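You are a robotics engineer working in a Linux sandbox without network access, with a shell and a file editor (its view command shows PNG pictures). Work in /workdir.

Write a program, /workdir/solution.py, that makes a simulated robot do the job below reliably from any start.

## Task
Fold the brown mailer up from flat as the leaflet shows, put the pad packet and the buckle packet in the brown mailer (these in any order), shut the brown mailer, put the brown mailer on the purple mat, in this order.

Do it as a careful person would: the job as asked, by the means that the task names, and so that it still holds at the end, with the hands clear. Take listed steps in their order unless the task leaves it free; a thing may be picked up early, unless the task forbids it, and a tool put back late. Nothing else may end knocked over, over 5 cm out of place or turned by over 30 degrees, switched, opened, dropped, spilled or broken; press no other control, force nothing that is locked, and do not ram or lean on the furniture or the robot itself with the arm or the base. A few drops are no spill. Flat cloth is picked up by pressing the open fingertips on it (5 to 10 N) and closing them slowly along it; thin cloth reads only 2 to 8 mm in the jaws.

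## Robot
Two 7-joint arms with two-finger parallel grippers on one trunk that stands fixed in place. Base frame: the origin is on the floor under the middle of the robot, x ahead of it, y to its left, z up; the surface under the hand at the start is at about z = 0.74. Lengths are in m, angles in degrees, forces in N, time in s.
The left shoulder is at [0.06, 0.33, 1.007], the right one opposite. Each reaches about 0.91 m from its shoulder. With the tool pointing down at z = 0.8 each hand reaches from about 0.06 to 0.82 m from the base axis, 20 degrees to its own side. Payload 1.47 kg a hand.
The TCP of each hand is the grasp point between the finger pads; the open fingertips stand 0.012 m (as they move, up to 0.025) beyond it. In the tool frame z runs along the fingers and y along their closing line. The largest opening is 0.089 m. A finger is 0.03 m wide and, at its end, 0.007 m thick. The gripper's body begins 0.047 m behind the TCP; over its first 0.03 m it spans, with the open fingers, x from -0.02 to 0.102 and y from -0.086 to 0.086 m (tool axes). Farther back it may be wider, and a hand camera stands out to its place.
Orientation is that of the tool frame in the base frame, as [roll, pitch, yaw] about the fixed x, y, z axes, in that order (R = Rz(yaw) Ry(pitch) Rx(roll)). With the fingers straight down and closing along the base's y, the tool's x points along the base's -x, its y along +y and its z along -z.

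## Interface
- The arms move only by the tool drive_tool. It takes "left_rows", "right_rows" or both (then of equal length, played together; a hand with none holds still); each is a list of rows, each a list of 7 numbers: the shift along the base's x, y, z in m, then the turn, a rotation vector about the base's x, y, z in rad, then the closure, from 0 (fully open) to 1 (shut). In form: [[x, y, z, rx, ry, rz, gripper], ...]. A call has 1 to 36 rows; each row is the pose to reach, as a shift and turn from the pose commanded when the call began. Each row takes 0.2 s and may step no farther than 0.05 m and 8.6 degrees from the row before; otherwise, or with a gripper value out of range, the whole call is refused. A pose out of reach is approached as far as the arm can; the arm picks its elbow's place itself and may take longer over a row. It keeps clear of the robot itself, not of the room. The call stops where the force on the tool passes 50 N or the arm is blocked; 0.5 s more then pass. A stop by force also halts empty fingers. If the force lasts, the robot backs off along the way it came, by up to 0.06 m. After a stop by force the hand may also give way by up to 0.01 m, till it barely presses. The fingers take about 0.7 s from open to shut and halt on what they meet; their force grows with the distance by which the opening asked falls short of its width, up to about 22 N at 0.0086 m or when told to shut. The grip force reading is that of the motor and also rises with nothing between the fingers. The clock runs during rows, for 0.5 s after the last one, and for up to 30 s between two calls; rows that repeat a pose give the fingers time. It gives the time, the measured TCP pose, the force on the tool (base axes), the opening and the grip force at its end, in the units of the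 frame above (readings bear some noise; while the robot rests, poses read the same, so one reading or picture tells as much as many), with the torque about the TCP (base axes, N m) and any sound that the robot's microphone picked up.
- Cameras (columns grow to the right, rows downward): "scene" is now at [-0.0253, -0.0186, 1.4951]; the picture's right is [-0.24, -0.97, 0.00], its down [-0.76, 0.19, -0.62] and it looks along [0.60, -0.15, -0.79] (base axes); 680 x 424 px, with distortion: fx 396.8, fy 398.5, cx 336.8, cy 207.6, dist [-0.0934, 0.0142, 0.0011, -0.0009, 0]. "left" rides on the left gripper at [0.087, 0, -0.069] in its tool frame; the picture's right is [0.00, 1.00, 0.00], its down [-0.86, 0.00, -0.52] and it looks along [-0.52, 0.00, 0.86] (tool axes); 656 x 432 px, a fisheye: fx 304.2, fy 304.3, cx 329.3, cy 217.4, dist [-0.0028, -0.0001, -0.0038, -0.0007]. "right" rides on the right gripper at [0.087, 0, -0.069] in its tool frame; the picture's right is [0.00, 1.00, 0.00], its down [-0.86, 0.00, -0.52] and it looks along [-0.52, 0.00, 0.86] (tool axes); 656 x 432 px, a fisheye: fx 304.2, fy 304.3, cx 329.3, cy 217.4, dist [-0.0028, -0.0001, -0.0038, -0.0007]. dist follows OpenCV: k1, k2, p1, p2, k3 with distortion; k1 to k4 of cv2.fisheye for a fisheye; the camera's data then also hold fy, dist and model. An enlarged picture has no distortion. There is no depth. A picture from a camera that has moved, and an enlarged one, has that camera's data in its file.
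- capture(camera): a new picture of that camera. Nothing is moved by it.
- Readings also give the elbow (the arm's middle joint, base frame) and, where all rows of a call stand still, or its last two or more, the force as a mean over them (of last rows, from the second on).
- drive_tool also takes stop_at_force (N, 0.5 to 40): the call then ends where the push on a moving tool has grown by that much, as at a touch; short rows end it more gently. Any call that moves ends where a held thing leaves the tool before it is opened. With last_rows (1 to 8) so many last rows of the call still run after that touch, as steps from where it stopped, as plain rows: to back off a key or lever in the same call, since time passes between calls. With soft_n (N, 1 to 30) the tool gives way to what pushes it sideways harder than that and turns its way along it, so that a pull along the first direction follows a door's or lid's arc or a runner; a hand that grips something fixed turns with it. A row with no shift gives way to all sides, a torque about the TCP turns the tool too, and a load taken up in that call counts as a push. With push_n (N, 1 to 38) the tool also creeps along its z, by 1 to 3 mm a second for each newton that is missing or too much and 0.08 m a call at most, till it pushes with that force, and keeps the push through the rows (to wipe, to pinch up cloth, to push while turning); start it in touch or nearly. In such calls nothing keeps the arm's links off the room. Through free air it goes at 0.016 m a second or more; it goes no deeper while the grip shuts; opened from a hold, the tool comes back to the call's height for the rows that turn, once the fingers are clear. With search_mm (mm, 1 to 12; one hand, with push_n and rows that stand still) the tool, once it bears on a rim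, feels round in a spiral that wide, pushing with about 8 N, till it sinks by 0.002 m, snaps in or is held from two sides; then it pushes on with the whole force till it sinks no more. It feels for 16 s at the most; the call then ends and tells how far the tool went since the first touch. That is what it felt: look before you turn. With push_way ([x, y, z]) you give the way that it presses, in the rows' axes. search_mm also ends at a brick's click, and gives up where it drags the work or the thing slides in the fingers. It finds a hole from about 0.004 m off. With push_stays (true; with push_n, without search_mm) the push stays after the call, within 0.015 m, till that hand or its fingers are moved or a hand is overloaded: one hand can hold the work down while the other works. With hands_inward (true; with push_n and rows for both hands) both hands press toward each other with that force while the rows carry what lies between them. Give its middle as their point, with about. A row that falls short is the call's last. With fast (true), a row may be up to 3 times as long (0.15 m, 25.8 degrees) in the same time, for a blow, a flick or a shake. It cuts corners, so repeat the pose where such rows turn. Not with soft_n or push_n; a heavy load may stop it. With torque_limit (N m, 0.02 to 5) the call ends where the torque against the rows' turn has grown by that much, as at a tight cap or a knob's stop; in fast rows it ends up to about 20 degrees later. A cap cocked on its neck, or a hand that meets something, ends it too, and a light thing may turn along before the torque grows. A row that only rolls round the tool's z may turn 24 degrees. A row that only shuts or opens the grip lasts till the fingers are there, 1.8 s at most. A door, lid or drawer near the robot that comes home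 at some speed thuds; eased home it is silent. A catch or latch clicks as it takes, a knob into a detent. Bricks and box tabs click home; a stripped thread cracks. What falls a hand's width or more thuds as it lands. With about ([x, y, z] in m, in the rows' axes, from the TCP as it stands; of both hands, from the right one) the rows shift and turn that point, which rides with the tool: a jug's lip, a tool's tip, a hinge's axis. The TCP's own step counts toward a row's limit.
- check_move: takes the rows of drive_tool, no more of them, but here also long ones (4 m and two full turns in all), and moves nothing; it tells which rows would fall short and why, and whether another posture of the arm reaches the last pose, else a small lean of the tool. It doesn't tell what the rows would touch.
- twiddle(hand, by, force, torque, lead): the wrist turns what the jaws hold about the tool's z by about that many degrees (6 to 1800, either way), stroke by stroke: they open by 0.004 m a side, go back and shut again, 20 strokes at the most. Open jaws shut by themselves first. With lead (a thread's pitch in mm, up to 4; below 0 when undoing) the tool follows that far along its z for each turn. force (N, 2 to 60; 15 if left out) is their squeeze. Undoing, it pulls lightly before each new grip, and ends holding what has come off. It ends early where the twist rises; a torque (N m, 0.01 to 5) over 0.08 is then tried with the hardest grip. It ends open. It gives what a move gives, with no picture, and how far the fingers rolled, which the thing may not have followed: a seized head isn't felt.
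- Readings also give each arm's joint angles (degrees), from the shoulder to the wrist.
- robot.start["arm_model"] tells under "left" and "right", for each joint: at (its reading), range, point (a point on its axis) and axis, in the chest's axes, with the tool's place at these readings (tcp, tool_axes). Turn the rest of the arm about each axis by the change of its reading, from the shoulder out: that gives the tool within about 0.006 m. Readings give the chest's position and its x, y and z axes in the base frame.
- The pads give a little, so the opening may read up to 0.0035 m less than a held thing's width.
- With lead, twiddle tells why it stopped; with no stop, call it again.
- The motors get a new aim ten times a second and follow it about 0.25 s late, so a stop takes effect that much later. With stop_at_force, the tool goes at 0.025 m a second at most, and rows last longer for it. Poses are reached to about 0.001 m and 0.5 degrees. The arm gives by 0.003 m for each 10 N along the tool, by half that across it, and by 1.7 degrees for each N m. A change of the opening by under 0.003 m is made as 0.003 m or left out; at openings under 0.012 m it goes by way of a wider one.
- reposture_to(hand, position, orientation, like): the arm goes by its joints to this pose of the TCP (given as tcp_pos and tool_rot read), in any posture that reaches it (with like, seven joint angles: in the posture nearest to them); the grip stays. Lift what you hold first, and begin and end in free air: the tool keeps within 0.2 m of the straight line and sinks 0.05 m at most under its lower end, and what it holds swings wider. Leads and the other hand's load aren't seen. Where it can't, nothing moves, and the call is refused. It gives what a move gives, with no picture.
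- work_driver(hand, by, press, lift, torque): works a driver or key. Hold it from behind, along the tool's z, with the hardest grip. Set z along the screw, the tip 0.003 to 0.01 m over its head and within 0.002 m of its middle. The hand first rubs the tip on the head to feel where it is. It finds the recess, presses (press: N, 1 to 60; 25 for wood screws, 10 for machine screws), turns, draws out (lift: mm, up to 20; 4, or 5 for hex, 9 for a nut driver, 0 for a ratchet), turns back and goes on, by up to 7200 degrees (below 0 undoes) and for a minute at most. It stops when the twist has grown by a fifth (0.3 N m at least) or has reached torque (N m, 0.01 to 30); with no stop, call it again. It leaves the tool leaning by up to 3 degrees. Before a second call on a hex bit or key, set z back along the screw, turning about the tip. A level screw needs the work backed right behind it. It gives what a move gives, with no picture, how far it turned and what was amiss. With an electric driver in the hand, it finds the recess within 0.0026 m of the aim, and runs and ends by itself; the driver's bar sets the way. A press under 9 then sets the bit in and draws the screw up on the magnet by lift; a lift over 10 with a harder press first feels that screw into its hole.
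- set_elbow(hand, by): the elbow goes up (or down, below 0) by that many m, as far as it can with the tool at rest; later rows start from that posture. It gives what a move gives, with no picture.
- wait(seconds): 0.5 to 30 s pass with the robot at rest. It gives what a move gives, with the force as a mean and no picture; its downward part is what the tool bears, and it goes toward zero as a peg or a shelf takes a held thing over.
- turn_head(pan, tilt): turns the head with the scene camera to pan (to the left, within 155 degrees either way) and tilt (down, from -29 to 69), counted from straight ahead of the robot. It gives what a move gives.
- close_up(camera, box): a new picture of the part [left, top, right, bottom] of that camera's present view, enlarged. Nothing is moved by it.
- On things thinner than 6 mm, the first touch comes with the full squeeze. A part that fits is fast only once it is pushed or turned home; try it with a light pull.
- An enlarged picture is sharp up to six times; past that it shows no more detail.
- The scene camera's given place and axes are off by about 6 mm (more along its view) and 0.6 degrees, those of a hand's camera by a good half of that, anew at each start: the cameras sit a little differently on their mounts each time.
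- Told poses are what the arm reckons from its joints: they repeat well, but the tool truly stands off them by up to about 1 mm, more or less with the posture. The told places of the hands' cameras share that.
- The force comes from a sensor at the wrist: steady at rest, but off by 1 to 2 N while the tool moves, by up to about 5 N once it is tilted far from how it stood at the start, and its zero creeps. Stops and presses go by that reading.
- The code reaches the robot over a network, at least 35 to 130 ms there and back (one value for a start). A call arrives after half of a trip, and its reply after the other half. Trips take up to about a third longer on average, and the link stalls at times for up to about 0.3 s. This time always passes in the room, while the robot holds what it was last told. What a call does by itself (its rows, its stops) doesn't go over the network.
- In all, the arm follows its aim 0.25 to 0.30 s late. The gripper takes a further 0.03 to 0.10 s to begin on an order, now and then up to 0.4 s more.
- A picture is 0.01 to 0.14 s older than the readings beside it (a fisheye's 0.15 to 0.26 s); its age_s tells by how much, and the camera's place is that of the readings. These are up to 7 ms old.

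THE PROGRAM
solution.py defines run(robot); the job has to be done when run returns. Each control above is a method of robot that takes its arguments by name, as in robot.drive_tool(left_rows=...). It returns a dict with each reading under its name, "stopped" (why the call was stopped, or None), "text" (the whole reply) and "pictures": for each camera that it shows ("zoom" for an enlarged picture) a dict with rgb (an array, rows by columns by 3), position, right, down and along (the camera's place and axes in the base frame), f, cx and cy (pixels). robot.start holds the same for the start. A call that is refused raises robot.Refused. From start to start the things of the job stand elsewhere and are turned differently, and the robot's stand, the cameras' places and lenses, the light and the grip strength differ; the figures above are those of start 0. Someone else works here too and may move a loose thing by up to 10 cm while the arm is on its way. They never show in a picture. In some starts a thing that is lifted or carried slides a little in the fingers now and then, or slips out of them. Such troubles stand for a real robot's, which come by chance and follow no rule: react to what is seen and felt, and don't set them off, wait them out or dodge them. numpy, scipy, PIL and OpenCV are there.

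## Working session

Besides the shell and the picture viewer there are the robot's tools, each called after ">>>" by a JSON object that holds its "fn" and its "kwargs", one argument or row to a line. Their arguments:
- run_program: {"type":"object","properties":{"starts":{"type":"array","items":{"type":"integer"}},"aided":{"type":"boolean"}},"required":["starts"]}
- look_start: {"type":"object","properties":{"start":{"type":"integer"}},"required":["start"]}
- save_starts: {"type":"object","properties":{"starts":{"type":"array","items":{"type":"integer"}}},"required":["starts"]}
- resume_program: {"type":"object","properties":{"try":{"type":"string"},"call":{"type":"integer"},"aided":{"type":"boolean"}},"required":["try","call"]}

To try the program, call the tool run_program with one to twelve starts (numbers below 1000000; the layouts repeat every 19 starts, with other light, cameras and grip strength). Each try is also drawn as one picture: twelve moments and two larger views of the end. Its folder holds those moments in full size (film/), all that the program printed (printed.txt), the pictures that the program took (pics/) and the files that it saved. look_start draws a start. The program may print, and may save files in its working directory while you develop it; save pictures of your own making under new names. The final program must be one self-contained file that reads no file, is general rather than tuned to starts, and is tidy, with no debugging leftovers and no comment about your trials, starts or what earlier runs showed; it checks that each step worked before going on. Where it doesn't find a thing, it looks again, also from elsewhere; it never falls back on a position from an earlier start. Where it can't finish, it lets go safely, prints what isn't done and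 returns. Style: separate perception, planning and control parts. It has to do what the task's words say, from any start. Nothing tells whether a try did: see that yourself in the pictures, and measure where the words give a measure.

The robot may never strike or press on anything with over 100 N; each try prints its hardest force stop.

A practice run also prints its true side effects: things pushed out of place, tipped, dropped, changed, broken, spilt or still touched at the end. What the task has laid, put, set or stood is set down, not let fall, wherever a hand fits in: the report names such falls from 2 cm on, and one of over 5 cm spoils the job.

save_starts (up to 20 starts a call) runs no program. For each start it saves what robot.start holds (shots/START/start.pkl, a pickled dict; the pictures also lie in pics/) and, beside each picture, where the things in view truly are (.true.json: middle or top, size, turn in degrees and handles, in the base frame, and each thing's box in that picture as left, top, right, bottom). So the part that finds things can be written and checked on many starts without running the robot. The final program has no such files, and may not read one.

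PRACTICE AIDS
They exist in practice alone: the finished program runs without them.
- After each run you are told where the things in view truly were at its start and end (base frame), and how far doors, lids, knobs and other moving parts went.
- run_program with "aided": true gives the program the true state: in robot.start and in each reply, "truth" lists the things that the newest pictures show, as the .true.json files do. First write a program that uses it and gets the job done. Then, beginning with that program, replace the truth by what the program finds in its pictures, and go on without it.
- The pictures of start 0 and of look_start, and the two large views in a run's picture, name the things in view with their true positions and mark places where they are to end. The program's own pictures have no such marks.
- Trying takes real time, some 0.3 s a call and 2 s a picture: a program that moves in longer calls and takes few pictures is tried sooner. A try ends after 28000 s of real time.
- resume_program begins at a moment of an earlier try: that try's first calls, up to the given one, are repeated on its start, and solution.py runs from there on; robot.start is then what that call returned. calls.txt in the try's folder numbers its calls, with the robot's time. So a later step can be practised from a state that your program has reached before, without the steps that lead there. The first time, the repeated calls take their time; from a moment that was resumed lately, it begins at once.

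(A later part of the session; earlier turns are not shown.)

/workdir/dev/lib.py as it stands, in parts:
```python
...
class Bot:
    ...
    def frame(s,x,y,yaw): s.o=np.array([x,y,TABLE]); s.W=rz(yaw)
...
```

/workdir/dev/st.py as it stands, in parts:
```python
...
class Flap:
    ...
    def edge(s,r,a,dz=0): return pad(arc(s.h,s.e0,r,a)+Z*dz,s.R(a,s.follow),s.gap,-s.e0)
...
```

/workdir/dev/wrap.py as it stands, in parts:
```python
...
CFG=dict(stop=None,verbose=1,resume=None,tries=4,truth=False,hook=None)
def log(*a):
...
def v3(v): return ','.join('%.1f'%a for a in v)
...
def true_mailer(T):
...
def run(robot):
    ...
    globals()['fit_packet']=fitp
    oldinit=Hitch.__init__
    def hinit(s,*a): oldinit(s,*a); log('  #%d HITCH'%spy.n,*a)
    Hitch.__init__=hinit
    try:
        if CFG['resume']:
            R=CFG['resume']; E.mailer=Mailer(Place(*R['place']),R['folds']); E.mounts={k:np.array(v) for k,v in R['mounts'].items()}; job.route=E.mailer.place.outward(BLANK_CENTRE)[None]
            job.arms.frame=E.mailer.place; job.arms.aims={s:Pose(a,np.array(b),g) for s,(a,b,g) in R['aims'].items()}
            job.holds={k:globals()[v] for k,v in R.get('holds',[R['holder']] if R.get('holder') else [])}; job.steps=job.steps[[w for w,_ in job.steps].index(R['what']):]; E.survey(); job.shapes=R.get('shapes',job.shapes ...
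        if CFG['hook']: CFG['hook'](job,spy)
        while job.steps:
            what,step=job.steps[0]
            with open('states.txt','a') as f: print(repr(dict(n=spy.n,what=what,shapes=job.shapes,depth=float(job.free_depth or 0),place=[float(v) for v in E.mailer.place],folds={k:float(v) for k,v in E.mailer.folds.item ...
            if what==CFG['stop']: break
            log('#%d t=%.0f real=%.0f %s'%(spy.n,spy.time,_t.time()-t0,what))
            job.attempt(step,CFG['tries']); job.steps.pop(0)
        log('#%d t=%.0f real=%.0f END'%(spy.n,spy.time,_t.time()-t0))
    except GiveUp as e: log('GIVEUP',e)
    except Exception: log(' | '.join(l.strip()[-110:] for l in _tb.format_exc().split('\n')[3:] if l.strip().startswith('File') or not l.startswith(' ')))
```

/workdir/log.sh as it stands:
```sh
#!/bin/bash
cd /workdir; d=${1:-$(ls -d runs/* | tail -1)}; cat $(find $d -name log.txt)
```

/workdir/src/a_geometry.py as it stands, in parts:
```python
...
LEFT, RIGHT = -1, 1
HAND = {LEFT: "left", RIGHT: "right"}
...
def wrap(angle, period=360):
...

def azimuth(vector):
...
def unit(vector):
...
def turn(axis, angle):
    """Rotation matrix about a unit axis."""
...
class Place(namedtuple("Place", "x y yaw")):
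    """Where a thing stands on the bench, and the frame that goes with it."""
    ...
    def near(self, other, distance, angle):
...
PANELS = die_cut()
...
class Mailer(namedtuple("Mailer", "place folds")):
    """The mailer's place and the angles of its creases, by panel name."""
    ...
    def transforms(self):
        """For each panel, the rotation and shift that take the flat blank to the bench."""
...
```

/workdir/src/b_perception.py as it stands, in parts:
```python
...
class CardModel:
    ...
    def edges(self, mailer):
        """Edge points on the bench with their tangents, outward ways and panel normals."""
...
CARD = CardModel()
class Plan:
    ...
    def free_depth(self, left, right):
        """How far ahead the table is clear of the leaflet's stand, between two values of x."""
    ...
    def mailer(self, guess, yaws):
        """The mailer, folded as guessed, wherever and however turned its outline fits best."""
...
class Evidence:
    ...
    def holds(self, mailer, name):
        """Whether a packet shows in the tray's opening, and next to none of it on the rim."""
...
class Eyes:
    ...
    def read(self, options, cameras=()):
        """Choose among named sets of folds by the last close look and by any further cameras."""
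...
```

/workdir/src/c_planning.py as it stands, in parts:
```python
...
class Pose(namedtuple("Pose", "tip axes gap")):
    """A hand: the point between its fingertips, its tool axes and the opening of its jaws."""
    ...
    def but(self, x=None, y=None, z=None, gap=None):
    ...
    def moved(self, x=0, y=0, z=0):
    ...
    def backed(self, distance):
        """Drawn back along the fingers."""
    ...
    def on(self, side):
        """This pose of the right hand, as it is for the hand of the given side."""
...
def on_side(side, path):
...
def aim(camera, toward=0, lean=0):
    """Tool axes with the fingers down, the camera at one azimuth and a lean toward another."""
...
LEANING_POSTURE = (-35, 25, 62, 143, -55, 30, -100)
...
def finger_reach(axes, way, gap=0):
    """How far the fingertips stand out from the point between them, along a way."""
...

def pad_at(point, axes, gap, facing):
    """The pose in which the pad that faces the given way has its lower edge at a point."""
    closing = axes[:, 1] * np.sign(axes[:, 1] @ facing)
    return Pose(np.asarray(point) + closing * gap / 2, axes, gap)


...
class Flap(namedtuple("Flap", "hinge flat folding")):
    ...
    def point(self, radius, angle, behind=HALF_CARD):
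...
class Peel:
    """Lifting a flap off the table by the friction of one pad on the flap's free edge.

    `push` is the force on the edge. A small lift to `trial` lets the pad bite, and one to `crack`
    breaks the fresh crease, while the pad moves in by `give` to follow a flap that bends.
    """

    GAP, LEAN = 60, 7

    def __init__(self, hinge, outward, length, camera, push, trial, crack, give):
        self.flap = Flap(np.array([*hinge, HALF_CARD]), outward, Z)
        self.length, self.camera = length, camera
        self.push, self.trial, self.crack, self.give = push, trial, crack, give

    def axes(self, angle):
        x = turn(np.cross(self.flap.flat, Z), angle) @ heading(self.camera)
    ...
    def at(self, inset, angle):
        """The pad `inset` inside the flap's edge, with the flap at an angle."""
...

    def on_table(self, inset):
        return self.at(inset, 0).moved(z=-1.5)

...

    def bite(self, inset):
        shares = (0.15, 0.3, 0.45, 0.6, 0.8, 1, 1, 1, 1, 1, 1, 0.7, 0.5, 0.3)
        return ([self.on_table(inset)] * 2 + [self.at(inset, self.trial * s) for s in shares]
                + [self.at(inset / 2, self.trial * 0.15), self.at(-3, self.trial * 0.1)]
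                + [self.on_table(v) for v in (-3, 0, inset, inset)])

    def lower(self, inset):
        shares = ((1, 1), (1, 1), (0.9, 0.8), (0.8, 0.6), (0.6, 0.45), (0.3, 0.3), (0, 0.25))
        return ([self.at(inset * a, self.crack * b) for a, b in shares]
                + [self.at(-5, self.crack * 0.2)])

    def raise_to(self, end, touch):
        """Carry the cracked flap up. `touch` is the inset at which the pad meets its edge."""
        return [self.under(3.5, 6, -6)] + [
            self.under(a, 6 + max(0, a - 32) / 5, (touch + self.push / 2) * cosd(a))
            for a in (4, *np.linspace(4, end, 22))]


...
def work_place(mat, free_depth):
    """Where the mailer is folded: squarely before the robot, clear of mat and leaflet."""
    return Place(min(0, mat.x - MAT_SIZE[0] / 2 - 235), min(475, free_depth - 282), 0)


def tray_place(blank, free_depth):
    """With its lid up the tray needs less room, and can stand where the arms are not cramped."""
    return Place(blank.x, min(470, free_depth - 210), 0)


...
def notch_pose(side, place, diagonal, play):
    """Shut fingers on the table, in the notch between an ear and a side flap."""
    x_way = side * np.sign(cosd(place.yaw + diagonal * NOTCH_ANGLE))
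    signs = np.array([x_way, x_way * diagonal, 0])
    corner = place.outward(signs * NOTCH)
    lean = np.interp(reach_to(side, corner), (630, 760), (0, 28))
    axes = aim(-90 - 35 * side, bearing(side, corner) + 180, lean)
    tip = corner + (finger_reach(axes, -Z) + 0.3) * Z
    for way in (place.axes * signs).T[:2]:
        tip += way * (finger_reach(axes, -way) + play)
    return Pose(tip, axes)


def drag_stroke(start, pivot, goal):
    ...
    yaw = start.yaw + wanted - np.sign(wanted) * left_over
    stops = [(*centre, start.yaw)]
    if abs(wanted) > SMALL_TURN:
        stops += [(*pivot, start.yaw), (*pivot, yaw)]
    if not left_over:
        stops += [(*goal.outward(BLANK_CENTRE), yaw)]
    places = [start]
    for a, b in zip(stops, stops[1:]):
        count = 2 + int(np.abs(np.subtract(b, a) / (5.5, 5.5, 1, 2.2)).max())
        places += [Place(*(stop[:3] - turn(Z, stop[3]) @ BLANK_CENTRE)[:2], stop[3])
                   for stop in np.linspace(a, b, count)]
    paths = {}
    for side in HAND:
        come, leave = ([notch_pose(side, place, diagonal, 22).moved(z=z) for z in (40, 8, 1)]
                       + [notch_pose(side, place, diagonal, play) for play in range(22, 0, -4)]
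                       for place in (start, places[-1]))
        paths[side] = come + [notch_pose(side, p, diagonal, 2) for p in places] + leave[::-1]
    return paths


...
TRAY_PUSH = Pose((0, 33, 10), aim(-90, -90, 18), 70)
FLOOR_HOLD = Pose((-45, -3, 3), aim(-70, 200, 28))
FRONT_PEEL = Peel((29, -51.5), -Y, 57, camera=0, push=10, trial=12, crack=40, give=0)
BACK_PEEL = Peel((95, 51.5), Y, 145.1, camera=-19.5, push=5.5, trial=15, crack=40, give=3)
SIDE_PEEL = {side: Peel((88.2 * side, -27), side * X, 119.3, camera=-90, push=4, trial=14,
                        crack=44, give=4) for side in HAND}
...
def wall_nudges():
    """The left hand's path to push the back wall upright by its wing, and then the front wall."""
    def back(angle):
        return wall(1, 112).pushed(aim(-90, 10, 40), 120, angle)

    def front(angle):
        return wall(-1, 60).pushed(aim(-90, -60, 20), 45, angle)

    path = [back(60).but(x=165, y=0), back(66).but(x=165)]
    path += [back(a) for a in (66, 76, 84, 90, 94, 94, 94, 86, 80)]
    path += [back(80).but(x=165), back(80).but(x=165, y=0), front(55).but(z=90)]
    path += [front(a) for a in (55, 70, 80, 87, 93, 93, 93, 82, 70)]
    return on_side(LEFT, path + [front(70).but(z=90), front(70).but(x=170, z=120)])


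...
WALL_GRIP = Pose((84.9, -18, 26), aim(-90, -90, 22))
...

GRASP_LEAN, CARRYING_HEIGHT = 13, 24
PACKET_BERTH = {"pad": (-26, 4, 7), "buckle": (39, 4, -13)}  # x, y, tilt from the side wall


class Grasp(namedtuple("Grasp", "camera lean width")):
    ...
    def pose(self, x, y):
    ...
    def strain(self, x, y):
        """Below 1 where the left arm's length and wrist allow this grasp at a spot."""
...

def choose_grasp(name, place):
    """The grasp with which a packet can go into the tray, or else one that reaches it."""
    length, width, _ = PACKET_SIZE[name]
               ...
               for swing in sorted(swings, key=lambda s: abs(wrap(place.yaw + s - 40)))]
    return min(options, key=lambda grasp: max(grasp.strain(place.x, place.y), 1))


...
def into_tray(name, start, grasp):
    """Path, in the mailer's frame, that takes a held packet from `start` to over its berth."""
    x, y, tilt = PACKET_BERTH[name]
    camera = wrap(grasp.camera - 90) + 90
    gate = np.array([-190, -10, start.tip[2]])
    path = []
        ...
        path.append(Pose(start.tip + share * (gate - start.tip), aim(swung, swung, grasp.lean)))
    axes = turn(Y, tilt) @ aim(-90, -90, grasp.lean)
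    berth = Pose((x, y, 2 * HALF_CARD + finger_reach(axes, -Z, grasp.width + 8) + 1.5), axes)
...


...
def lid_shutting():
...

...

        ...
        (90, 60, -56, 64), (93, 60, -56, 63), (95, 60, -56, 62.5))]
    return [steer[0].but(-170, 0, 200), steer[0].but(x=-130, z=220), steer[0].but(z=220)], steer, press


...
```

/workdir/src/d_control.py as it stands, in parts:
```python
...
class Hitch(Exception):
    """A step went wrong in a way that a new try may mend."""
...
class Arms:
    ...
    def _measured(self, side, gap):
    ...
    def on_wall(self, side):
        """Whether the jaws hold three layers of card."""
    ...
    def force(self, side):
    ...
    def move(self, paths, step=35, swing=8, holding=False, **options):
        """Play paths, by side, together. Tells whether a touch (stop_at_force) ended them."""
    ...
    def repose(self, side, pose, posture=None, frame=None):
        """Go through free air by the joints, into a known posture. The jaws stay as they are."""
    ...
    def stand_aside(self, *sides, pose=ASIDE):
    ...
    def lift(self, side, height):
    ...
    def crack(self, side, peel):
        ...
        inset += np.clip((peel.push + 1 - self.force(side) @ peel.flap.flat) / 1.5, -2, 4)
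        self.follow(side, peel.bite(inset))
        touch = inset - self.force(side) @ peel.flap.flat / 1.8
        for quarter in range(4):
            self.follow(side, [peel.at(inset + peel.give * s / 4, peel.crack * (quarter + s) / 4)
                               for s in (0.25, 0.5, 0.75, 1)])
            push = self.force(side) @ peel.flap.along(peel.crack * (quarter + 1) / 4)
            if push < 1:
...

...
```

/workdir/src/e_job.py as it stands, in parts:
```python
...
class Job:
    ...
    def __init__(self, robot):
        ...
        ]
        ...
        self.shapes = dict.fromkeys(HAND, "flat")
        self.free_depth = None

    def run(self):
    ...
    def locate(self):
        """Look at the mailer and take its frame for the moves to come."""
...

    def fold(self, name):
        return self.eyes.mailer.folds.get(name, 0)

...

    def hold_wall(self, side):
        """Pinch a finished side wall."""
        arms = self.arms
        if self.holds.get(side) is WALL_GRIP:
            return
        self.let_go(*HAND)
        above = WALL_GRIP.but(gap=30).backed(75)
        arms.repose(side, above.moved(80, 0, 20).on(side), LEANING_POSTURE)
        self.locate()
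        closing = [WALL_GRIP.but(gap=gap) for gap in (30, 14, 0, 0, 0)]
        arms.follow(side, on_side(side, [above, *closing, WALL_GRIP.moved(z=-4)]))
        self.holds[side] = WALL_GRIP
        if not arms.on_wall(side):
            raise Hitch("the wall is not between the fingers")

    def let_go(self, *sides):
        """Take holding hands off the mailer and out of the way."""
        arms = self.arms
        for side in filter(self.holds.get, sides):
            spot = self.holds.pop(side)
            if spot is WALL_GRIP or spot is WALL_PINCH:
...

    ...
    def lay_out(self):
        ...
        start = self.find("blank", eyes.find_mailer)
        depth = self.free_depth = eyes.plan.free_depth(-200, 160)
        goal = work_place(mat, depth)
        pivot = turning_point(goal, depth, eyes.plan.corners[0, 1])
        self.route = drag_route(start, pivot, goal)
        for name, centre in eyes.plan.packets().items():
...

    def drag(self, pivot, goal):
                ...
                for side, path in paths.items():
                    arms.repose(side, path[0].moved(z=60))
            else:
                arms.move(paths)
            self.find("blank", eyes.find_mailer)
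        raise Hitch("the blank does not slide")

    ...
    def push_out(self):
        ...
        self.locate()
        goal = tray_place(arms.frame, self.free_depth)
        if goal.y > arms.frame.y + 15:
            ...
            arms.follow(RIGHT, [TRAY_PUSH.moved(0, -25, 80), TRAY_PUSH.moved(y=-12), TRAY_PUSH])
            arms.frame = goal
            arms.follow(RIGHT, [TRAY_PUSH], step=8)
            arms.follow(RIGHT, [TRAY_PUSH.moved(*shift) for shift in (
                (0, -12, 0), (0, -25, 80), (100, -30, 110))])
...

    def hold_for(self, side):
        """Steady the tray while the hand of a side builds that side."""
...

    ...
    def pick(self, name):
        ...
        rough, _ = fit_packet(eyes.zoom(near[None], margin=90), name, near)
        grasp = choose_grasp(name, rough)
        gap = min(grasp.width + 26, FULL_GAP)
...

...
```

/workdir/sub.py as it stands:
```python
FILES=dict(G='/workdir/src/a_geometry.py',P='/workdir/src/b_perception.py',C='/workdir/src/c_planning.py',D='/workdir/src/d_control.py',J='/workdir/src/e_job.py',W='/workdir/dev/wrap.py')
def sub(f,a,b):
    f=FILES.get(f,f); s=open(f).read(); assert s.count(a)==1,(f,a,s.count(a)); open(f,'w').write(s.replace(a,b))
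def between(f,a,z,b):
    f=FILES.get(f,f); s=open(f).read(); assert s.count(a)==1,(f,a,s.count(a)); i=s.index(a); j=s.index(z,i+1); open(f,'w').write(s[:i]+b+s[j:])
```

```bash
cd /workdir && for s in 1 3 7 8 9 17 18; do echo == $s; grep -h "drag<" runs/060_start$s/moves.txt | sed 's/ J[-0-9,]*//g; s/drag<lay_out//; s/ g0.0//g' | grep -v ",40\.[0-9] F\|,39\.[0-9] F" | cut -c1-150; grep -h "find" runs/060_start$s/log.txt | head -8 | tr '\n' ';' | cut -c1-420; echo; done
```

```text
== 1
#20  l -133.2,407.7,0.6 F0.6,-0.6,0.3 r 163.9,544.8,2.6 F2.3,-0.4,5.9 |  box 39.9,482.9,-5.8
  #5 find 129.1,484.3,-6.9 err 0.5,7.2,0.5;  #19 find 129.8,484.2,-6.8 err 1.2,7.2,0.6;  #22 find 42.6,504.1,-4.0 err -0.4,6.9,0.7;  #24 find 22.5,506.3,-3.8 err -0.0,6.6,0.6;  #26 find 0.4,486.8,-0.4 err 0.2,6.4,0.7;

== 3
#20  l -167.3,384.2,-0.1 F0.1,-0.1,-0.2 r 163.8,564.6,2.6 F-2.8,-1.8,7.4 |  box 25.3,496.4,-2.2
  #5 find 81.3,480.2,-3.2 err -4.6,-1.3,0.8;  #19 find 81.0,480.3,-3.3 err -4.8,-1.3,0.7;  #22 find 22.3,494.8,-1.6 err -4.7,-2.3,0.6;  #24 find -2.5,482.1,-1.3 err -4.7,-2.7,0.4;

== 7
#9  l -158.5,562.0,2.3 F-0.4,-1.7,5.4 r 150.2,456.1,3.2 F1.5,2.8,6.9 |  box -2.6,503.6,11.0
  #5 find 68.9,563.4,27.5 err -14.4,-3.5,0.2;  #8 find 68.9,563.2,27.5 err -14.2,-3.7,0.3;  #11 find -13.9,471.3,4.3 err -13.9,-4.7,0.3;  #13 find -3.5,468.1,2.2 err -14.1,-4.7,-0.0;  #273 find 85.6,395.3,46.5 err -0.2,0.2,1.2;

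== 8
#41  l -125.0,379.3,0.2 F0.2,0.1,-0.2 r 196.1,404.5,2.5 F4.3,0.2,9.7 |  box 57.3,411.9,29.9
#44  l -150.3,458.4,2.2 F1.5,-1.5,5.2 r 151.7,309.0,0.0 F0.1,-0.1,0.5 |  box -1.8,391.0,5.1
  #5 find 152.9,417.0,29.7 err -3.0,-13.0,-0.3;  #37 find 152.9,417.0,29.7 err -3.0,-13.0,-0.3;  #40 find 152.6,417.0,29.7 err -3.4,-13.0,-0.2;  #43 find 30.1,331.7,16.7 err -3.7,-12.5,-0.7;  #46 find -11.5,385.3,3.8 err -3.5,-11.4,-0.6;  #262 find 62.0,351.7,13.4 err -1.0,-1.4,-0.0;  #283 find 168.4,287.7,35.5 err -0.7,-2.2,-0.2;

== 9
#9  l -127.8,354.1,0.8 F0.8,-0.6,1.8 r 168.2,479.3,2.6 F-0.6,2.3,5.3 |  box 51.0,407.0,61.9
#12  l -148.5,474.9,2.1 F-2.3,-1.5,6.3 r 145.0,332.9,2.6 F-1.7,-0.6,7.0 |  box -0.2,400.4,4.0
  #5 find 84.5,460.0,71.2 err 8.4,2.0,0.4;  #8 find 84.0,460.6,71.1 err 8.1,2.3,0.4;  #11 find 39.3,361.3,20.4 err 9.3,0.8,0.5;  #14 find 10.9,399.9,4.5 err 9.1,1.1,0.5;  #16 find 9.3,399.7,1.8 err 9.3,0.9,0.7;  #237 find 79.8,368.5,15.4 err -0.2,-0.7,0.4;  #258 find 183.2,313.7,42.6 err -0.2,-1.2,0.5;

== 17
#20  l -161.5,353.9,2.4 F1.0,2.4,5.6 r 163.8,527.2,0.7 F0.4,0.1,1.3 |  box -15.1,417.1,-1.8
  #5 find -25.7,427.4,-22.9 err -2.7,5.4,0.1;  #19 find -25.5,427.4,-22.9 err -2.5,5.5,0.1;  #22 find -22.1,417.9,-2.0 err -2.7,5.5,-0.2;  #24 find -6.7,431.2,-1.9 err -2.6,5.3,-0.1;  #269 find 69.8,371.8,13.8 err -0.3,-0.1,0.3;  #292 find 191.0,323.2,47.2 err -0.7,-0.1,1.0;

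== 18
#20  l -180.5,497.3,0.5 F-1.3,-0.5,-0.3 r 119.9,615.7,1.0 F3.5,1.4,3.6 |  box -20.4,541.9,-130.4
#23  l -164.9,616.8,0.5 F-0.2,0.7,0.5 r 71.1,391.3,0.8 F0.4,-0.2,0.3 |  box -43.0,504.4,-68.9 buc -200.0,579.0,-89.0 z8 t0
#24  l -150.6,400.1,0.7 F0.1,0.1,-0.2 r 151.4,549.2,0.9 F-0.1,0.2,0.0 |  box -2.4,473.4,0.7 buc -273.0,475.0,-138.0 z8 t0
  #5 find 88.8,602.4,-133.8 err 1.8,-3.4,0.0;  #19 find 88.7,602.5,-133.8 err 1.9,-3.3,0.0;  #22 find -43.9,537.3,-90.1 err 1.2,-2.9,-0.1;  #26 find -0.4,470.0,0.4 err 2.0,-3.4,-0.2;  #259 find 69.9,398.8,45.4 err -1.3,0.7,0.1;  #280 find 171.5,407.0,90.4 err -1.6,4.3,-0.3;
```

```bash
cd /workdir && for s in 1 7 8 9 13 17 18; do echo == $s; awk '/^#/{p=($0~/square|back wall up/)} p&&/read/' runs/060_start$s/log.txt | sed "s/, 'LBE.*//" | tr '\n' ';'; echo; grep -h "square_walls\|crease<fold_back" runs/060_start$s/moves.txt | sed 's/ J[-0-9,]*//g' | grep -v "^#[0-9]* wait\|let_go" | cut -c1-170; done
```

```text
== 1
  #97 read 92 {'back': 88;  #97 read 72 {'fron': 77};  #164 read sprung {'LW': 51, 'LC': 40, 'LL': 63};  #169 read 84 {'back': 82};  #169 read 84 {'fron': 84};  #174 read 86 {'back': 86};  #174 read 86 {'fron': 85};
#89 crease<fold_back r 7.5,13.4,25.7 g0.0 F5.2,4.5,31.3 | back=146 LBE=-17 RBE=-17 box 1.3,479.1,-2.9
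#91 crease<fold_back r 189.3,99.5,154.7 g0.0 F-0.8,-0.5,0.5 | back=88 LBE=-24 RBE=-24
#166 square_walls l -60.3,-70.2,45.0 g0.0 F-1.0,-2.8,0.0 |  box -0.1,482.6,-4.0
#167 square_walls l -170.4,-83.0,120.1 g0.0 F0.0,-0.6,0.1 | fron=84 back=82 box -0.0,480.8,-3.3
#171 square_walls l -60.5,-70.0,44.4 g0.0 F-0.2,-1.9,-0.2 | 
#172 square_walls l -169.4,-81.7,120.6 g0.0 F-0.5,-0.3,0.2 | back=86
== 7
  #84 read 92 {'back': 87;  #84 read 76 {'fron': 82};  #151 read sprung {'LW': 51, 'LC': 42, 'LL': 61};  #156 read 86 {'back': 85};  #156 read 88 {'fron': 87};
#76 crease<fold_back r 7.4,13.0,24.7 g0.0 F5.0,4.4,30.2 | back=145 LBE=-16 RBE=-16 box 9.0,466.7,-0.7
#78 crease<fold_back r 190.0,99.2,154.8 g0.0 F1.0,0.0,-0.5 | back=87 LBE=-19 RBE=-19
#153 square_walls l -59.7,-70.6,45.3 g0.0 F0.1,-2.7,0.4 |  box 6.2,469.1,-1.1
#154 square_walls l -170.3,-83.0,119.7 g0.0 F0.1,-0.2,0.0 | fron=87 back=85
== 8
  #114 read 92 {'back': 89;  #114 read 74 {'fron': 78};  #186 read sprung {'LW': 51, 'LC': 43, 'LL': 61};  #191 read 72 {'back': 86};  #191 read 86 {'fron': 84};
#106 crease<fold_back r 8.0,13.8,24.1 g0.0 F5.8,5.5,35.7 | back=146 lid=2 LBE=-18 RBE=-18 box -7.5,391.7,1.8
#108 crease<fold_back r 190.3,98.7,155.1 g0.0 F-0.7,0.4,0.3 | back=89 LBE=-26 RBE=-26
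#188 square_walls l -60.2,-70.5,45.2 g0.0 F1.3,-2.3,-0.3 |  box -9.8,454.1,-1.1
#189 square_walls l -171.0,-82.9,120.0 g0.0 F0.4,0.5,0.1 | fron=84 back=86 box -9.6,452.2,0.0
== 9
  #87 read 92 {'back': 89;  #87 read 74 {'fron': 78};  #160 read sprung {'LW': 51, 'LC': 42, 'LL': 62};  #165 read 88 {'back': 86};  #165 read 86 {'fron': 85};
#79 crease<fold_back r 8.0,14.1,24.4 g0.0 F6.9,3.8,35.3 | back=146 LBE=-17 RBE=-17 box 0.3,394.2,-0.7
#81 crease<fold_back r 189.8,99.2,154.7 g0.0 F-0.8,0.4,0.0 | back=89 LBE=-26 RBE=-26
#162 square_walls l -59.4,-69.6,45.1 g0.0 F0.9,-1.5,-1.4 |  box 0.2,470.4,-1.1
#163 square_walls l -169.4,-83.0,120.1 g0.0 F0.4,0.5,0.0 | fron=85 back=86 box -0.1,467.8,0.0
== 13
  #136 read 84 {'back': 82;  #136 read 74 {'fron': 76};  #153 read 98 {'back': 97;  #153 read 76 {'fron': 75};  #220 read rolled {'LW': 90, 'LC': 71, 'LL': 108};  #225 read 92 {'back': 91};  #225 read 92 {'fron': 90};
#128 crease<fold_back r 8.2,14.0,26.0 g0.0 F5.9,3.5,33.6 | back=146 LBE=-19 RBE=-19
#130 crease<fold_back r 190.3,99.3,154.3 g0.0 F0.0,-0.3,0.7 | back=82 LBE=-28 RBE=-28
#145 crease<fold_back r 8.8,10.0,22.5 g0.0 F7.3,0.2,29.1 | back=154 lid=-1 LBE=-46 RBE=-46
#147 crease<fold_back r 188.8,99.2,154.1 g0.0 F-0.2,0.1,0.5 | back=97 lid=1 LBE=-39 RBE=-39
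#222 square_walls l -59.7,-69.6,44.6 g0.0 F-0.6,-2.0,0.0 | fron=83 LW=51 LC=46 LL=64 LFE=87 box -3.9,493.1,-4.7
#223 square_walls l -170.6,-82.9,119.9 g0.0 F0.3,-0.3,0.1 | fron=90 back=91 box -4.2,491.0,-4.0
== 17
  #116 read 92 {'back': 88;  #116 read 70 {'fron': 78};  #189 read sprung {'LW': 51, 'LC': 44, 'LL': 61};  #194 read 88 {'back': 88};  #194 read 86 {'fron': 85};
#108 crease<fold_back r 7.3,13.3,24.6 g0.0 F7.0,4.7,35.0 | back=146 LBE=-16 RBE=-16 box -4.6,419.4,-5.6
#110 crease<fold_back r 189.9,98.8,154.4 g0.0 F-0.4,0.7,-0.5 | back=88 LBE=-23 RBE=-23
#191 square_walls l -59.5,-70.6,45.0 g0.0 F-0.6,-1.9,-0.5 | RC=63 RL=117 box -2.0,468.6,-1.1
#192 square_walls l -170.3,-82.5,119.8 g0.0 F-0.3,0.5,-0.4 | fron=85 back=88
== 18
  #97 read 90 {'back': 87;  #97 read 76 {'fron': 82};  #163 read sprung {'LW': 51, 'LC': 41, 'LL': 62};  #168 read 88 {'back': 87};  #168 read 86 {'fron': 84};
#89 crease<fold_back r 7.5,13.2,25.0 g0.0 F6.1,4.7,34.1 | back=145 LBE=-16 RBE=-16 box -1.7,469.3,-1.8
#91 crease<fold_back r 189.3,98.5,154.6 g0.0 F-0.3,0.0,0.1 | back=87 LBE=-19 RBE=-19
#165 square_walls l -60.0,-70.8,45.3 g0.0 F0.2,-2.3,-1.8 |  box -3.0,473.4,-2.2
#166 square_walls l -169.3,-82.3,120.4 g0.0 F0.3,0.6,-0.2 | fron=84 back=87 box -3.3,471.7,-1.8
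```

```bash
cd /workdir && mv dev/hook.py dev/hook_peel.py && cat > /tmp/e.py <<'EOF'
from sub import *
# drag
sub('C',"tip = corner + (finger_reach(axes, -Z) + 0.3) * Z","tip = corner + (finger_reach(axes, -Z) - 1.2) * Z")
sub('C','''"""Shut fingers on the table, in the notch between an ear and a side flap."""''','''"""Shut fingers that bear lightly on the table, in the notch between an ear and a side flap."""''')
sub('C',"(5.5, 5.5, 1, 2.2)","(19, 19, 1, 4)")
between('C',"        come, leave = ([notch_pose(side, place, diagonal, 22)","    return paths\n",
'''        come, leave = ([notch_pose(side, place, diagonal, 22).moved(z=z) for z in (30, 0)]
                       for place in (start, places[-1]))
        paths[side] = come + [notch_pose(side, p, diagonal, 2) for p in places] + leave[::-1]
''')
sub('J','''            else:
                arms.move(paths)
''','''            else:
                arms.move({side: path[:1] * 2 for side, path in paths.items()})
                arms.move(paths, step=3.2)
''')
sub('J',"arms.repose(side, path[0].moved(z=60))","arms.repose(side, path[0].moved(z=70))")
sub('C',"min(475, free_depth - 282)","min(460, free_depth - 282)")
sub('C',"min(470, free_depth - 210)","min(456, free_depth - 210)")
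# nudges
sub('C',"(66, 76, 84, 90, 94, 94, 94, 86, 80)","(66, 76, 84, 92, 97, 97, 97, 88, 80)")
sub('C',"(55, 70, 80, 87, 93, 93, 93, 82, 70)","(55, 70, 80, 90, 97, 97, 97, 84, 70)")
# dip
sub('C','''    breaks the fresh crease, while the pad moves in by `give` to follow a flap that bends.
''','''    breaks the fresh crease, while the pad moves in by `give` to follow a flap that bends. A long
    flap creeps down the pad, so the hand rolls by `dip` to bring one end of the pad well under it.
''')
sub('C',"camera, push, trial, crack, give):","camera, push, trial, crack, give, dip=0):")
sub('C',"self.push, self.trial, self.crack, self.give = push, trial, crack, give","self.push, self.trial, self.crack, self.give, self.dip = push, trial, crack, give, dip")
sub('C','''    def on_table(self, inset):''','''    def dipped(self, inset, angle, lifted):
        """As `at`, with the roll that is due once the flap has been lifted so far."""
        tip, axes, gap = self.at(inset, angle)
        x, _, z = axes.T
        roll = self.dip * np.interp(lifted, (5, 12), (0, 1))
        swing = self.dip * np.interp(lifted, (10, 14), (0.28, -0.11))
        rotation = turn(np.cross(x, z), roll) @ turn(unit(np.cross(x, self.flap.flat)), swing)
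        pad_end = self.flap.point(self.length - inset, angle) - 12 * x
        return Pose(pad_end + rotation @ (tip - pad_end), rotation @ axes, gap)

    def on_table(self, inset):''')
between('C',"    def lower(self, inset):","    def raise_to(",'''    def lift(self, inset, quarter):
        angles = self.crack * (quarter + np.arange(1, 5) / 4) / 4
        return [self.dipped(inset + self.give * k / 16, a, a) for k, a in enumerate(angles, 1)]

    def lower(self, inset):
        insets = *(inset * np.array([1, 1, 0.9, 0.8, 0.6, 0.3, 0])), -5
        angles = self.crack * np.array([1, 1, 0.8, 0.6, 0.45, 0.3, 0.25, 0.2])
        return [self.dipped(v, a, self.crack) for v, a in zip(insets, angles)]

''')
sub('C',"push=5.5, trial=15, crack=40, give=3)","push=5.5, trial=15, crack=40, give=3, dip=18)")
between('D',"            self.follow(side, [peel.at(inset + peel.give","            push = self.force","            self.follow(side, peel.lift(inset, quarter))\n")
# into_tray
between('C',"    camera = wrap(grasp.camera - 90) + 90\n","    axes = turn(Y, tilt)",'''    gate = np.array([SWING_X, -10, start.tip[2]])
    path = [start.but(x=min(start.tip[0], SWING_X))]
    cameras = np.linspace(wrap(azimuth(start.axes[:, 0]) - 90) + 90, -45, 6)
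    path += [Pose(tip, aim(camera, camera, lean))
             for tip, camera in zip(np.linspace(path[0].tip, gate, 6), cameras)]
    path.append(Pose(gate + 100 * X, aim(-66, -66, lean)))
''')
sub('C','''    x, y, tilt = PACKET_BERTH[name]
''','''    (x, y, tilt), lean = PACKET_BERTH[name], grasp.lean
''')
sub('C',"aim(-90, -90, grasp.lean)","aim(-90, -90, lean)")
sub('C','''GRASP_LEAN, CARRYING_HEIGHT = 13, 24
''','''GRASP_LEAN, CARRYING_HEIGHT = 13, 24
SWING_X = -290  # so far from the tray the hand's camera can swing round
''')
sub('C','''def choose_grasp(name, place):''','''def choose_grasp(name, place, mailer):''')
sub('C','''    return min(options, key=lambda grasp: max(grasp.strain(place.x, place.y), 1))''','''    return min(options, key=lambda grasp: max(
        grasp.strain(place.x, place.y), 45 / hand_room(grasp.pose(place.x, place.y), mailer), 1))''')
sub('C','''def pad_at(point''','''def hand_room(pose, mailer):
    """How far the hand's camera, knuckles and wrist are from the card."""
    parts = np.array([(95, 0, -108), (0, 70, -75), (0, -70, -75), (-45, 0, -125)])
    parts = pose.tip + parts @ pose.axes.T
    return np.linalg.norm(CARD.edges(mailer)[0] - parts[:, None], axis=-1).min()


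def pad_at(point''')
sub('J',"choose_grasp(name, rough)","choose_grasp(name, rough, eyes.mailer)")
sub('C','''    return [steer[0].but(-170, 0, 200), steer[0].but(x=-130, z=220), steer[0].but(z=220)], steer, press''','''    come = [steer[0].but(-170, 0, 200), steer[0].but(x=-130, z=220), steer[0].but(z=220)]
    return come, steer, press''')
# hold_wall slides the tray home
between('J',"    def hold_wall(self, side):","    def let_go(",'''    def hold_wall(self, side):
        """Pinch a finished side wall, and bring the tray back to its place if it has strayed."""
        arms = self.arms
        if self.holds.get(side) is WALL_GRIP:
            return
        self.let_go(*HAND)
        above = WALL_GRIP.but(gap=30).backed(75)
        arms.repose(side, above.moved(80, 0, 20).on(side), LEANING_POSTURE)
        self.locate()
        closing = [WALL_GRIP.but(gap=gap) for gap in (30, 14, 0, 0, 0)]
        arms.follow(side, on_side(side, [above, *closing]))
        self.holds[side] = WALL_GRIP
        if not arms.on_wall(side):
            raise Hitch("the wall is not between the fingers")
        if not arms.frame.near(self.tray_place, 10, 4):
            self.shift_to(self.tray_place)
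            arms.follow(side, [WALL_GRIP.on(side)], step=6, swing=2)
        arms.follow(side, [WALL_GRIP.moved(z=-4).on(side)])

''')
sub('J','''    def fold(self, name):''','''    def shift_to(self, place):
        """Take the frame in which the mailer will stand once the hands have moved it."""
        self.arms.frame, self.eyes.mailer = place, Mailer(place, self.eyes.mailer.folds)

    def fold(self, name):''')
between('J',"        goal = tray_place(arms.frame, self.free_depth)","    def hold_for(",'''        if self.tray_place.y > arms.frame.y + 12:
            arms.repose(RIGHT, TRAY_PUSH.moved(60, -30, 100))
            arms.follow(RIGHT, [TRAY_PUSH.moved(0, -25, 80), TRAY_PUSH.moved(y=-12), TRAY_PUSH])
            self.shift_to(self.tray_place._replace(x=arms.frame.x))
            arms.follow(RIGHT, [TRAY_PUSH], step=8)
            arms.follow(RIGHT, [TRAY_PUSH.moved(*shift) for shift in (
                (0, -12, 0), (0, -25, 80), (100, -30, 110))])
            arms.stand_aside(RIGHT)
            self.locate()

''')
sub('J',"        self.free_depth = None\n","        self.tray_place = None\n")
sub('J',"depth = self.free_depth = eyes.plan.free_depth(-200, 160)\n        goal = work_place(mat, depth)\n","depth = eyes.plan.free_depth(-200, 160)\n        goal = work_place(mat, depth)\n        self.tray_place = tray_place(goal, depth)\n")
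sub('J','''        arms.frame = goal
        eyes.mailer = Mailer(goal, eyes.mailer.folds)
''','''        self.shift_to(goal)
''')
sub('W',"job.free_depth=R.get('depth',666)","job.tray_place=Place(*R.get('tray',(0,456,0)))")
sub('W',"depth=float(job.free_depth or 0)","tray=[float(v) for v in job.tray_place or (0,456,0)]")
EOF
python3 -c "import sys; sys.path.insert(0,'/workdir'); exec(open('/tmp/e.py').read())" && cat > dev/hook.py <<'EOF'
def _hook(job,spy):
    A=job.arms
    def ov(tag):
        m=true_mailer(spy.all); ax,sh=(p[list(PANELS).index('right wing')] for p in m.transforms())
        q=A._measured(RIGHT,A.gap(RIGHT)); y=q.axes[:,1]*np.sign(q.axes[1,1]); o=[]
        for k in (-12,12):
            e=(q.tip+y*q.gap/2+k*q.axes[:,0]-sh)@ax; o.append('x%.0f under %.1f in %.1f'%(e[0],-e[2],-(e[:2]-(77,203))@unit(np.array([17,48.]))))
        log(tag,o,'F',v3(A.force(RIGHT)),'b %.1f l %.1f w %.1f'%(m.folds['back'],m.folds['lid'],m.folds['right wing']))
    old=A.follow
    def follow(side,path,**k):
        r=old(side,path,**k)
        if _sys._getframe(1).f_code.co_name=='crack' and job.steps[0][0]=='fold the back wall up': ov('  ov')
        return r
    A.follow=follow
CFG['hook']=_hook
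EOF
./mk "truth=True,tries=1,stop='push the tray out'" 060_start3 "fold the back"
```

```text
resume at call 62
```

>>> {"fn": "resume_program", "kwargs": {
  "try": "060_start3",
  "call": 62,
  "aided": true
}}

```text
start 3: the program ran to its end; ended at 147 s after 15 calls; force stops 0; side effects: spares box is still touched; picture: runs/062_start3/film.png
truly, at the start (base frame, m): brown mailer middle [0.482, -0.086, 0.742], turned -94.0 degrees; pad packet middle [0.478, 0.319, 0.748], turned -126.0 degrees; brown mailer inside top [0.486, -0.086, 0.743], turned -94.0 degrees; buckle packet middle [0.668, 0.158, 0.748], turned -56.0 degrees; purple mat top [0.57, -0.4, 0.742], turned -90.0 degrees; brown mailer right front ear middle [0.395, -0.187, 0.742], turned to -0.0 degrees (shut 90.0, open 0.0); brown mailer right outer wall middle [0.473, -0.202, 0.742], turned to 1.0 degrees (shut 90.0, open 0.0); brown mailer right wall top middle [0.471, -0.234, 0.743], turned to 0.1 degrees (shut 90.0, open 0.0); brown mailer left inner wall middle [0.494, 0.094, 0.742], turned to -0.0 degrees (shut 90.0, open 0.0); brown mailer front wall middle [0.402, -0.08, 0.742], turned to 0.0 degrees (shut 90.0, open 0.0); brown mailer left wall top middle [0.492, 0.063, 0.742], turned to -0.0 degrees (shut 90.0, open 0.0); brown mailer right inner wall middle [0.469, -0.265, 0.743], turned to 0.0 degrees (shut 90.0, open 0.0); brown mailer left front ear middle [0.411, 0.027, 0.742], turned to 0.0 degrees (shut 90.0, open 0.0); brown mailer left outer wall middle [0.49, 0.031, 0.742], turned to 0.1 degrees (shut 90.0, open 0.0); brown mailer right back ear middle [0.552, -0.198, 0.742], turned to -0.0 degrees (shut 90.0, open 0.0); brown mailer back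 wall middle [0.561, -0.091, 0.742], turned to -0.0 degrees (shut 90.0, open 0.0)
truly, at the end (base frame, m): brown mailer middle [0.486, -0.003, 0.741], turned -92.0 degrees; pad packet middle [0.478, 0.319, 0.748], turned -126.0 degrees; brown mailer inside top [0.49, -0.003, 0.743], turned -92.0 degrees; buckle packet middle [0.661, 0.247, 0.748], turned -57.0 degrees; purple mat top [0.57, -0.4, 0.742], turned -90.0 degrees; brown mailer front wall middle [0.434, -0.001, 0.77], turned to 87.8 degrees (shut 90.0, open 0.0); brown mailer back wall middle [0.566, -0.006, 0.742], turned to 0.2 degrees (shut 90.0, open 0.0); brown mailer left outer wall middle [0.491, 0.114, 0.742], turned to 0.2 degrees (shut 90.0, open 0.0); brown mailer left front ear middle [0.429, 0.105, 0.768], turned to -25.0 degrees (shut 90.0, open 0.0); brown mailer right lid wing middle [0.641, -0.107, 0.742], turned to 0.1 degrees (shut 90.0, open 0.0); brown mailer left back ear middle [0.569, 0.101, 0.742], turned to 0.2 degrees (shut 90.0, open 0.0); brown mailer left wall top middle [0.492, 0.146, 0.742], turned to -0.0 degrees (shut 90.0, open 0.0); brown mailer right front ear middle [0.42, -0.105, 0.768], turned to -25.0 degrees (shut 90.0, open 0.0); brown mailer right outer wall middle [0.482, -0.12, 0.742], turned to 0.2 degrees (shut 90.0, open 0.0); brown mailer right back ear middle [0.561, -0.113, 0.742], turned to 0.2 degrees (shut 90.0, open 0.0); brown mailer lid middle [0.645, -0.009, 0.742], turned to -0.2 degrees (shut 90.0, open 0.0)
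truly, parts that move: brown mailer right front ear turns from 90 (shut) to 0 (open) degrees: -0 at the start, -25 to -0 on the way, -25 at the end; brown mailer right outer wall turns from 90 (shut) to 0 (open) degrees: 1 at the start, 0.1 to 1 on the way, 0.2 at the end; brown mailer right wall top turns from 90 (shut) to 0 (open) degrees: 0.1 at the start, 0.1 to 0.1 on the way, 0.1 at the end; brown mailer left inner wall turns from 90 (shut) to 0 (open) degrees: -0 at the start, -0 to -0 on the way, -0 at the end; brown mailer front wall turns from 90 (shut) to 0 (open) degrees: 0 at the start, 0 to 88 on the way, 87.8 at the end; brown mailer left wall top turns from 90 (shut) to 0 (open) degrees: -0 at the start, -0 to -0 on the way, -0 at the end; brown mailer right inner wall turns from 90 (shut) to 0 (open) degrees: 0 at the start, 0 to 0 on the way, 0 at the end; brown mailer left front ear turns from 90 (shut) to 0 (open) degrees: 0 at the start, -25 to 0 on the way, -25 at the end
```

```bash
cd /workdir && ./log.sh
```

```text
#1 t=0 real=1 fold the back wall up
  #3 track 0.006 err 0.3,-1.7,0.2
  #9 track 0.006 err 0.3,-1.5,0.2
  ov ['x84 under -7.8 in -3.6', 'x106 under -7.8 in -3.7'] F -0.4,0.4,-0.7 b 0.0 l -0.0 w 0.0
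  ov ['x85 under -0.5 in 1.6', 'x108 under -0.4 in 1.6'] F 0.6,5.5,1.5 b 0.1 l -0.0 w -0.1
  ov ['x83 under 0.6 in 1.8', 'x105 under 0.7 in 1.6'] F 0.1,5.8,1.3 b 0.1 l 0.6 w 0.2
  ov ['x78 under -24.5 in 8.7', 'x101 under -17.8 in 6.7'] F 0.5,0.0,0.6 b 0.2 l -0.2 w 0.1
  #15 HITCH the pad lost the flap's edge
GIVEUP the pad lost the flap's edge
```

```bash
cd /workdir && cat > /tmp/e.py <<'EOF'
from sub import *
between('C',"    `push` is the force on the edge.","    GAP, LEAN",'''    `push` is the force on the edge. Each small lift to one of `trials` leaves the edge a little
    higher on the pad. A lift to `crack` then breaks the fresh crease, while the pad moves in by
    `give` to follow a flap that bends.
    """

''')
sub('C',"camera, push, trial, crack, give, dip=0):","camera, push, trials, crack, give):")
sub('C',"self.push, self.trial, self.crack, self.give, self.dip = push, trial, crack, give, dip","self.push, self.trials, self.crack, self.give = push, trials, crack, give")
between('C',"    def dipped(","    def on_table(","")
between('C',"    def bite(self, inset):","    def lower(",'''    def bite(self, inset, trial):
        shares = (0.15, 0.3, 0.45, 0.6, 0.8, 1, 1, 1, 1, 1, 1, 0.7, 0.5, 0.3)
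        more = self.give * trial / self.crack
        return ([self.on_table(inset)] * 2 + [self.at(inset + more * s, trial * s) for s in shares]
                + [self.at(inset / 2, trial * 0.15), self.at(-3, trial * 0.1)]
                + [self.on_table(v) for v in (-3, 0, inset, inset)])

    def lift(self, inset, quarter):
        return [self.at(inset + self.give * share / 4, self.crack * (quarter + share) / 4)
                for share in (0.25, 0.5, 0.75, 1)]

''')
sub('C',"self.dipped(v, a, self.crack)","self.at(v, a)")
sub('C',"trial=12,","trials=[12],")
sub('C',"trial=15, crack=40, give=3, dip=18)","trials=[15, 21], crack=40, give=3)")
sub('C',"trial=14,","trials=[14],")
sub('D',"        self.follow(side, peel.bite(inset))\n","        for trial in peel.trials:\n            self.follow(side, peel.bite(inset, trial))\n")
sub('C',"        more = self.give * trial / self.crack\n","        more = self.give * (trial - self.trials[0]) / 15\n")
EOF
cat > ed <<'EOF'
#!/bin/bash
cd /workdir; python3 -c "import sys; sys.path.insert(0,'/workdir'); from sub import *; exec(sys.stdin.read())"
EOF
chmod +x ed; ./ed < /tmp/e.py && ./mk "truth=True,tries=1,stop='push the tray out'" 060_start3 "fold the back"
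```

```text
resume at call 62
```

>>> {"fn": "resume_program", "kwargs": {
  "try": "060_start3",
  "call": 62,
  "aided": true
}}

```text
start 3: the program ran to its end; ended at 201 s after 35 calls; force stops 0; side effects: none; picture: runs/063_start3/film.png
truly, at the start (base frame, m): brown mailer middle [0.482, -0.086, 0.742], turned -94.0 degrees; pad packet middle [0.478, 0.319, 0.748], turned -126.0 degrees; brown mailer inside top [0.486, -0.086, 0.743], turned -94.0 degrees; buckle packet middle [0.668, 0.158, 0.748], turned -56.0 degrees; purple mat top [0.57, -0.4, 0.742], turned -90.0 degrees; brown mailer right front ear middle [0.395, -0.187, 0.742], turned to -0.0 degrees (shut 90.0, open 0.0); brown mailer right outer wall middle [0.473, -0.202, 0.742], turned to 1.0 degrees (shut 90.0, open 0.0); brown mailer right wall top middle [0.471, -0.234, 0.743], turned to 0.1 degrees (shut 90.0, open 0.0); brown mailer left inner wall middle [0.494, 0.094, 0.742], turned to -0.0 degrees (shut 90.0, open 0.0); brown mailer front wall middle [0.402, -0.08, 0.742], turned to 0.0 degrees (shut 90.0, open 0.0); brown mailer left wall top middle [0.492, 0.063, 0.742], turned to -0.0 degrees (shut 90.0, open 0.0); brown mailer right inner wall middle [0.469, -0.265, 0.743], turned to 0.0 degrees (shut 90.0, open 0.0); brown mailer left front ear middle [0.411, 0.027, 0.742], turned to 0.0 degrees (shut 90.0, open 0.0); brown mailer left outer wall middle [0.49, 0.031, 0.742], turned to 0.1 degrees (shut 90.0, open 0.0); brown mailer right back ear middle [0.552, -0.198, 0.742], turned to -0.0 degrees (shut 90.0, open 0.0); brown mailer back wall middle [0.561, -0.091, 0.742], turned to -0.0 degrees (shut 90.0, open 0.0)
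truly, at the end (base frame, m): brown mailer middle [0.481, -0.002, 0.742], turned -94.0 degrees; pad packet middle [0.478, 0.319, 0.748], turned -126.0 degrees; brown mailer inside top [0.485, -0.002, 0.743], turned -94.0 degrees; buckle packet middle [0.661, 0.247, 0.748], turned -57.0 degrees; purple mat top [0.57, -0.4, 0.742], turned -90.0 degrees; brown mailer right lid wing middle [0.528, -0.103, 0.849], turned to 0.4 degrees (shut 90.0, open 0.0); brown mailer left lid wing middle [0.542, 0.092, 0.849], turned to -1.1 degrees (shut 90.0, open 0.0); brown mailer right inner wall middle [0.468, -0.181, 0.742], turned to 0.0 degrees (shut 90.0, open 0.0); brown mailer left inner wall middle [0.494, 0.178, 0.741], turned to 0.5 degrees (shut 90.0, open 0.0); brown mailer left front ear middle [0.422, 0.108, 0.766], turned to -25.0 degrees (shut 90.0, open 0.0); brown mailer right wall top middle [0.471, -0.15, 0.742], turned to 0.1 degrees (shut 90.0, open 0.0); brown mailer left wall top middle [0.491, 0.147, 0.742], turned to -0.5 degrees (shut 90.0, open 0.0); brown mailer right front ear middle [0.407, -0.102, 0.766], turned to -25.0 degrees (shut 90.0, open 0.0); brown mailer right outer wall middle [0.473, -0.118, 0.742], turned to 0.1 degrees (shut 90.0, open 0.0); brown mailer right back ear middle [0.534, -0.111, 0.768], turned to -22.1 degrees (shut 90.0, open 0.0); brown mailer left outer wall middle [0.489, 0.115, 0.742], turned to -0.1 degrees (shut 90.0, open 0.0)
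truly, parts that move: brown mailer right front ear turns from 90 (shut) to 0 (open) degrees: -0 at the start, -25 to -0 on the way, -25 at the end; brown mailer right outer wall turns from 90 (shut) to 0 (open) degrees: 1 at the start, 0.1 to 1 on the way, 0.1 at the end; brown mailer right wall top turns from 90 (shut) to 0 (open) degrees: 0.1 at the start, 0.1 to 0.1 on the way, 0.1 at the end; brown mailer left inner wall turns from 90 (shut) to 0 (open) degrees: -0 at the start, -0 to 0.6 on the way, 0.5 at the end; brown mailer front wall turns from 90 (shut) to 0 (open) degrees: 0 at the start, 0 to 88 on the way, 77.2 at the end; brown mailer left wall top turns from 90 (shut) to 0 (open) degrees: -0 at the start, -0.6 to -0 on the way, -0.5 at the end; brown mailer right inner wall turns from 90 (shut) to 0 (open) degrees: 0 at the start, 0 to 0 on the way, 0 at the end; brown mailer left front ear turns from 90 (shut) to 0 (open) degrees: 0 at the start, -25 to 0 on the way, -25 at the end
```

```bash
cd /workdir && ./log.sh
```

```text
#1 t=0 real=1 fold the back wall up
  #3 track 0.006 err 0.4,-1.6,0.2
  #9 track 0.006 err 0.4,-1.3,0.2
  ov ['x83 under -8.2 in -2.6', 'x105 under -8.2 in -2.7'] F -0.3,0.3,-0.7 b 0.0 l -0.0 w 0.0
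  ov ['x85 under -0.7 in 1.1', 'x108 under -0.6 in 1.1'] F -0.2,5.4,1.4 b 0.0 l 0.0 w 0.0
  ov ['x83 under -0.6 in 1.8', 'x106 under -0.3 in 1.6'] F -0.5,4.8,1.3 b 0.0 l -0.0 w 0.5
  ov ['x81 under 0.5 in 1.6', 'x103 under 0.8 in 1.1'] F -1.0,5.3,0.8 b 0.1 l 0.7 w 0.4
  ov ['x83 under -0.2 in 2.2', 'x105 under -0.3 in 1.9'] F 0.5,4.2,0.2 b 6.5 l 5.1 w 0.4
  ov ['x83 under -0.7 in 2.5', 'x106 under -1.0 in 2.1'] F 0.4,5.4,0.6 b 12.7 l 11.1 w 0.4
  ov ['x84 under -2.2 in 2.7', 'x106 under -2.4 in 2.4'] F 1.2,5.2,1.2 b 20.4 l 13.5 w 0.4
  ov ['x84 under -23.4 in 4.5', 'x107 under -21.9 in 4.2'] F 0.8,1.4,1.1 b 24.8 l 8.1 w 0.7
  ov ['x81 under -9.3 in -4.9', 'x103 under -8.4 in -5.3'] F 0.3,-0.1,0.2 b 5.9 l -1.8 w 0.7
  #35 read 92 {'back': 88, 'LBE': -22, 'RBE': -22}
  #35 read 68 {'fron': 77}
#35 t=201 real=151 END
```

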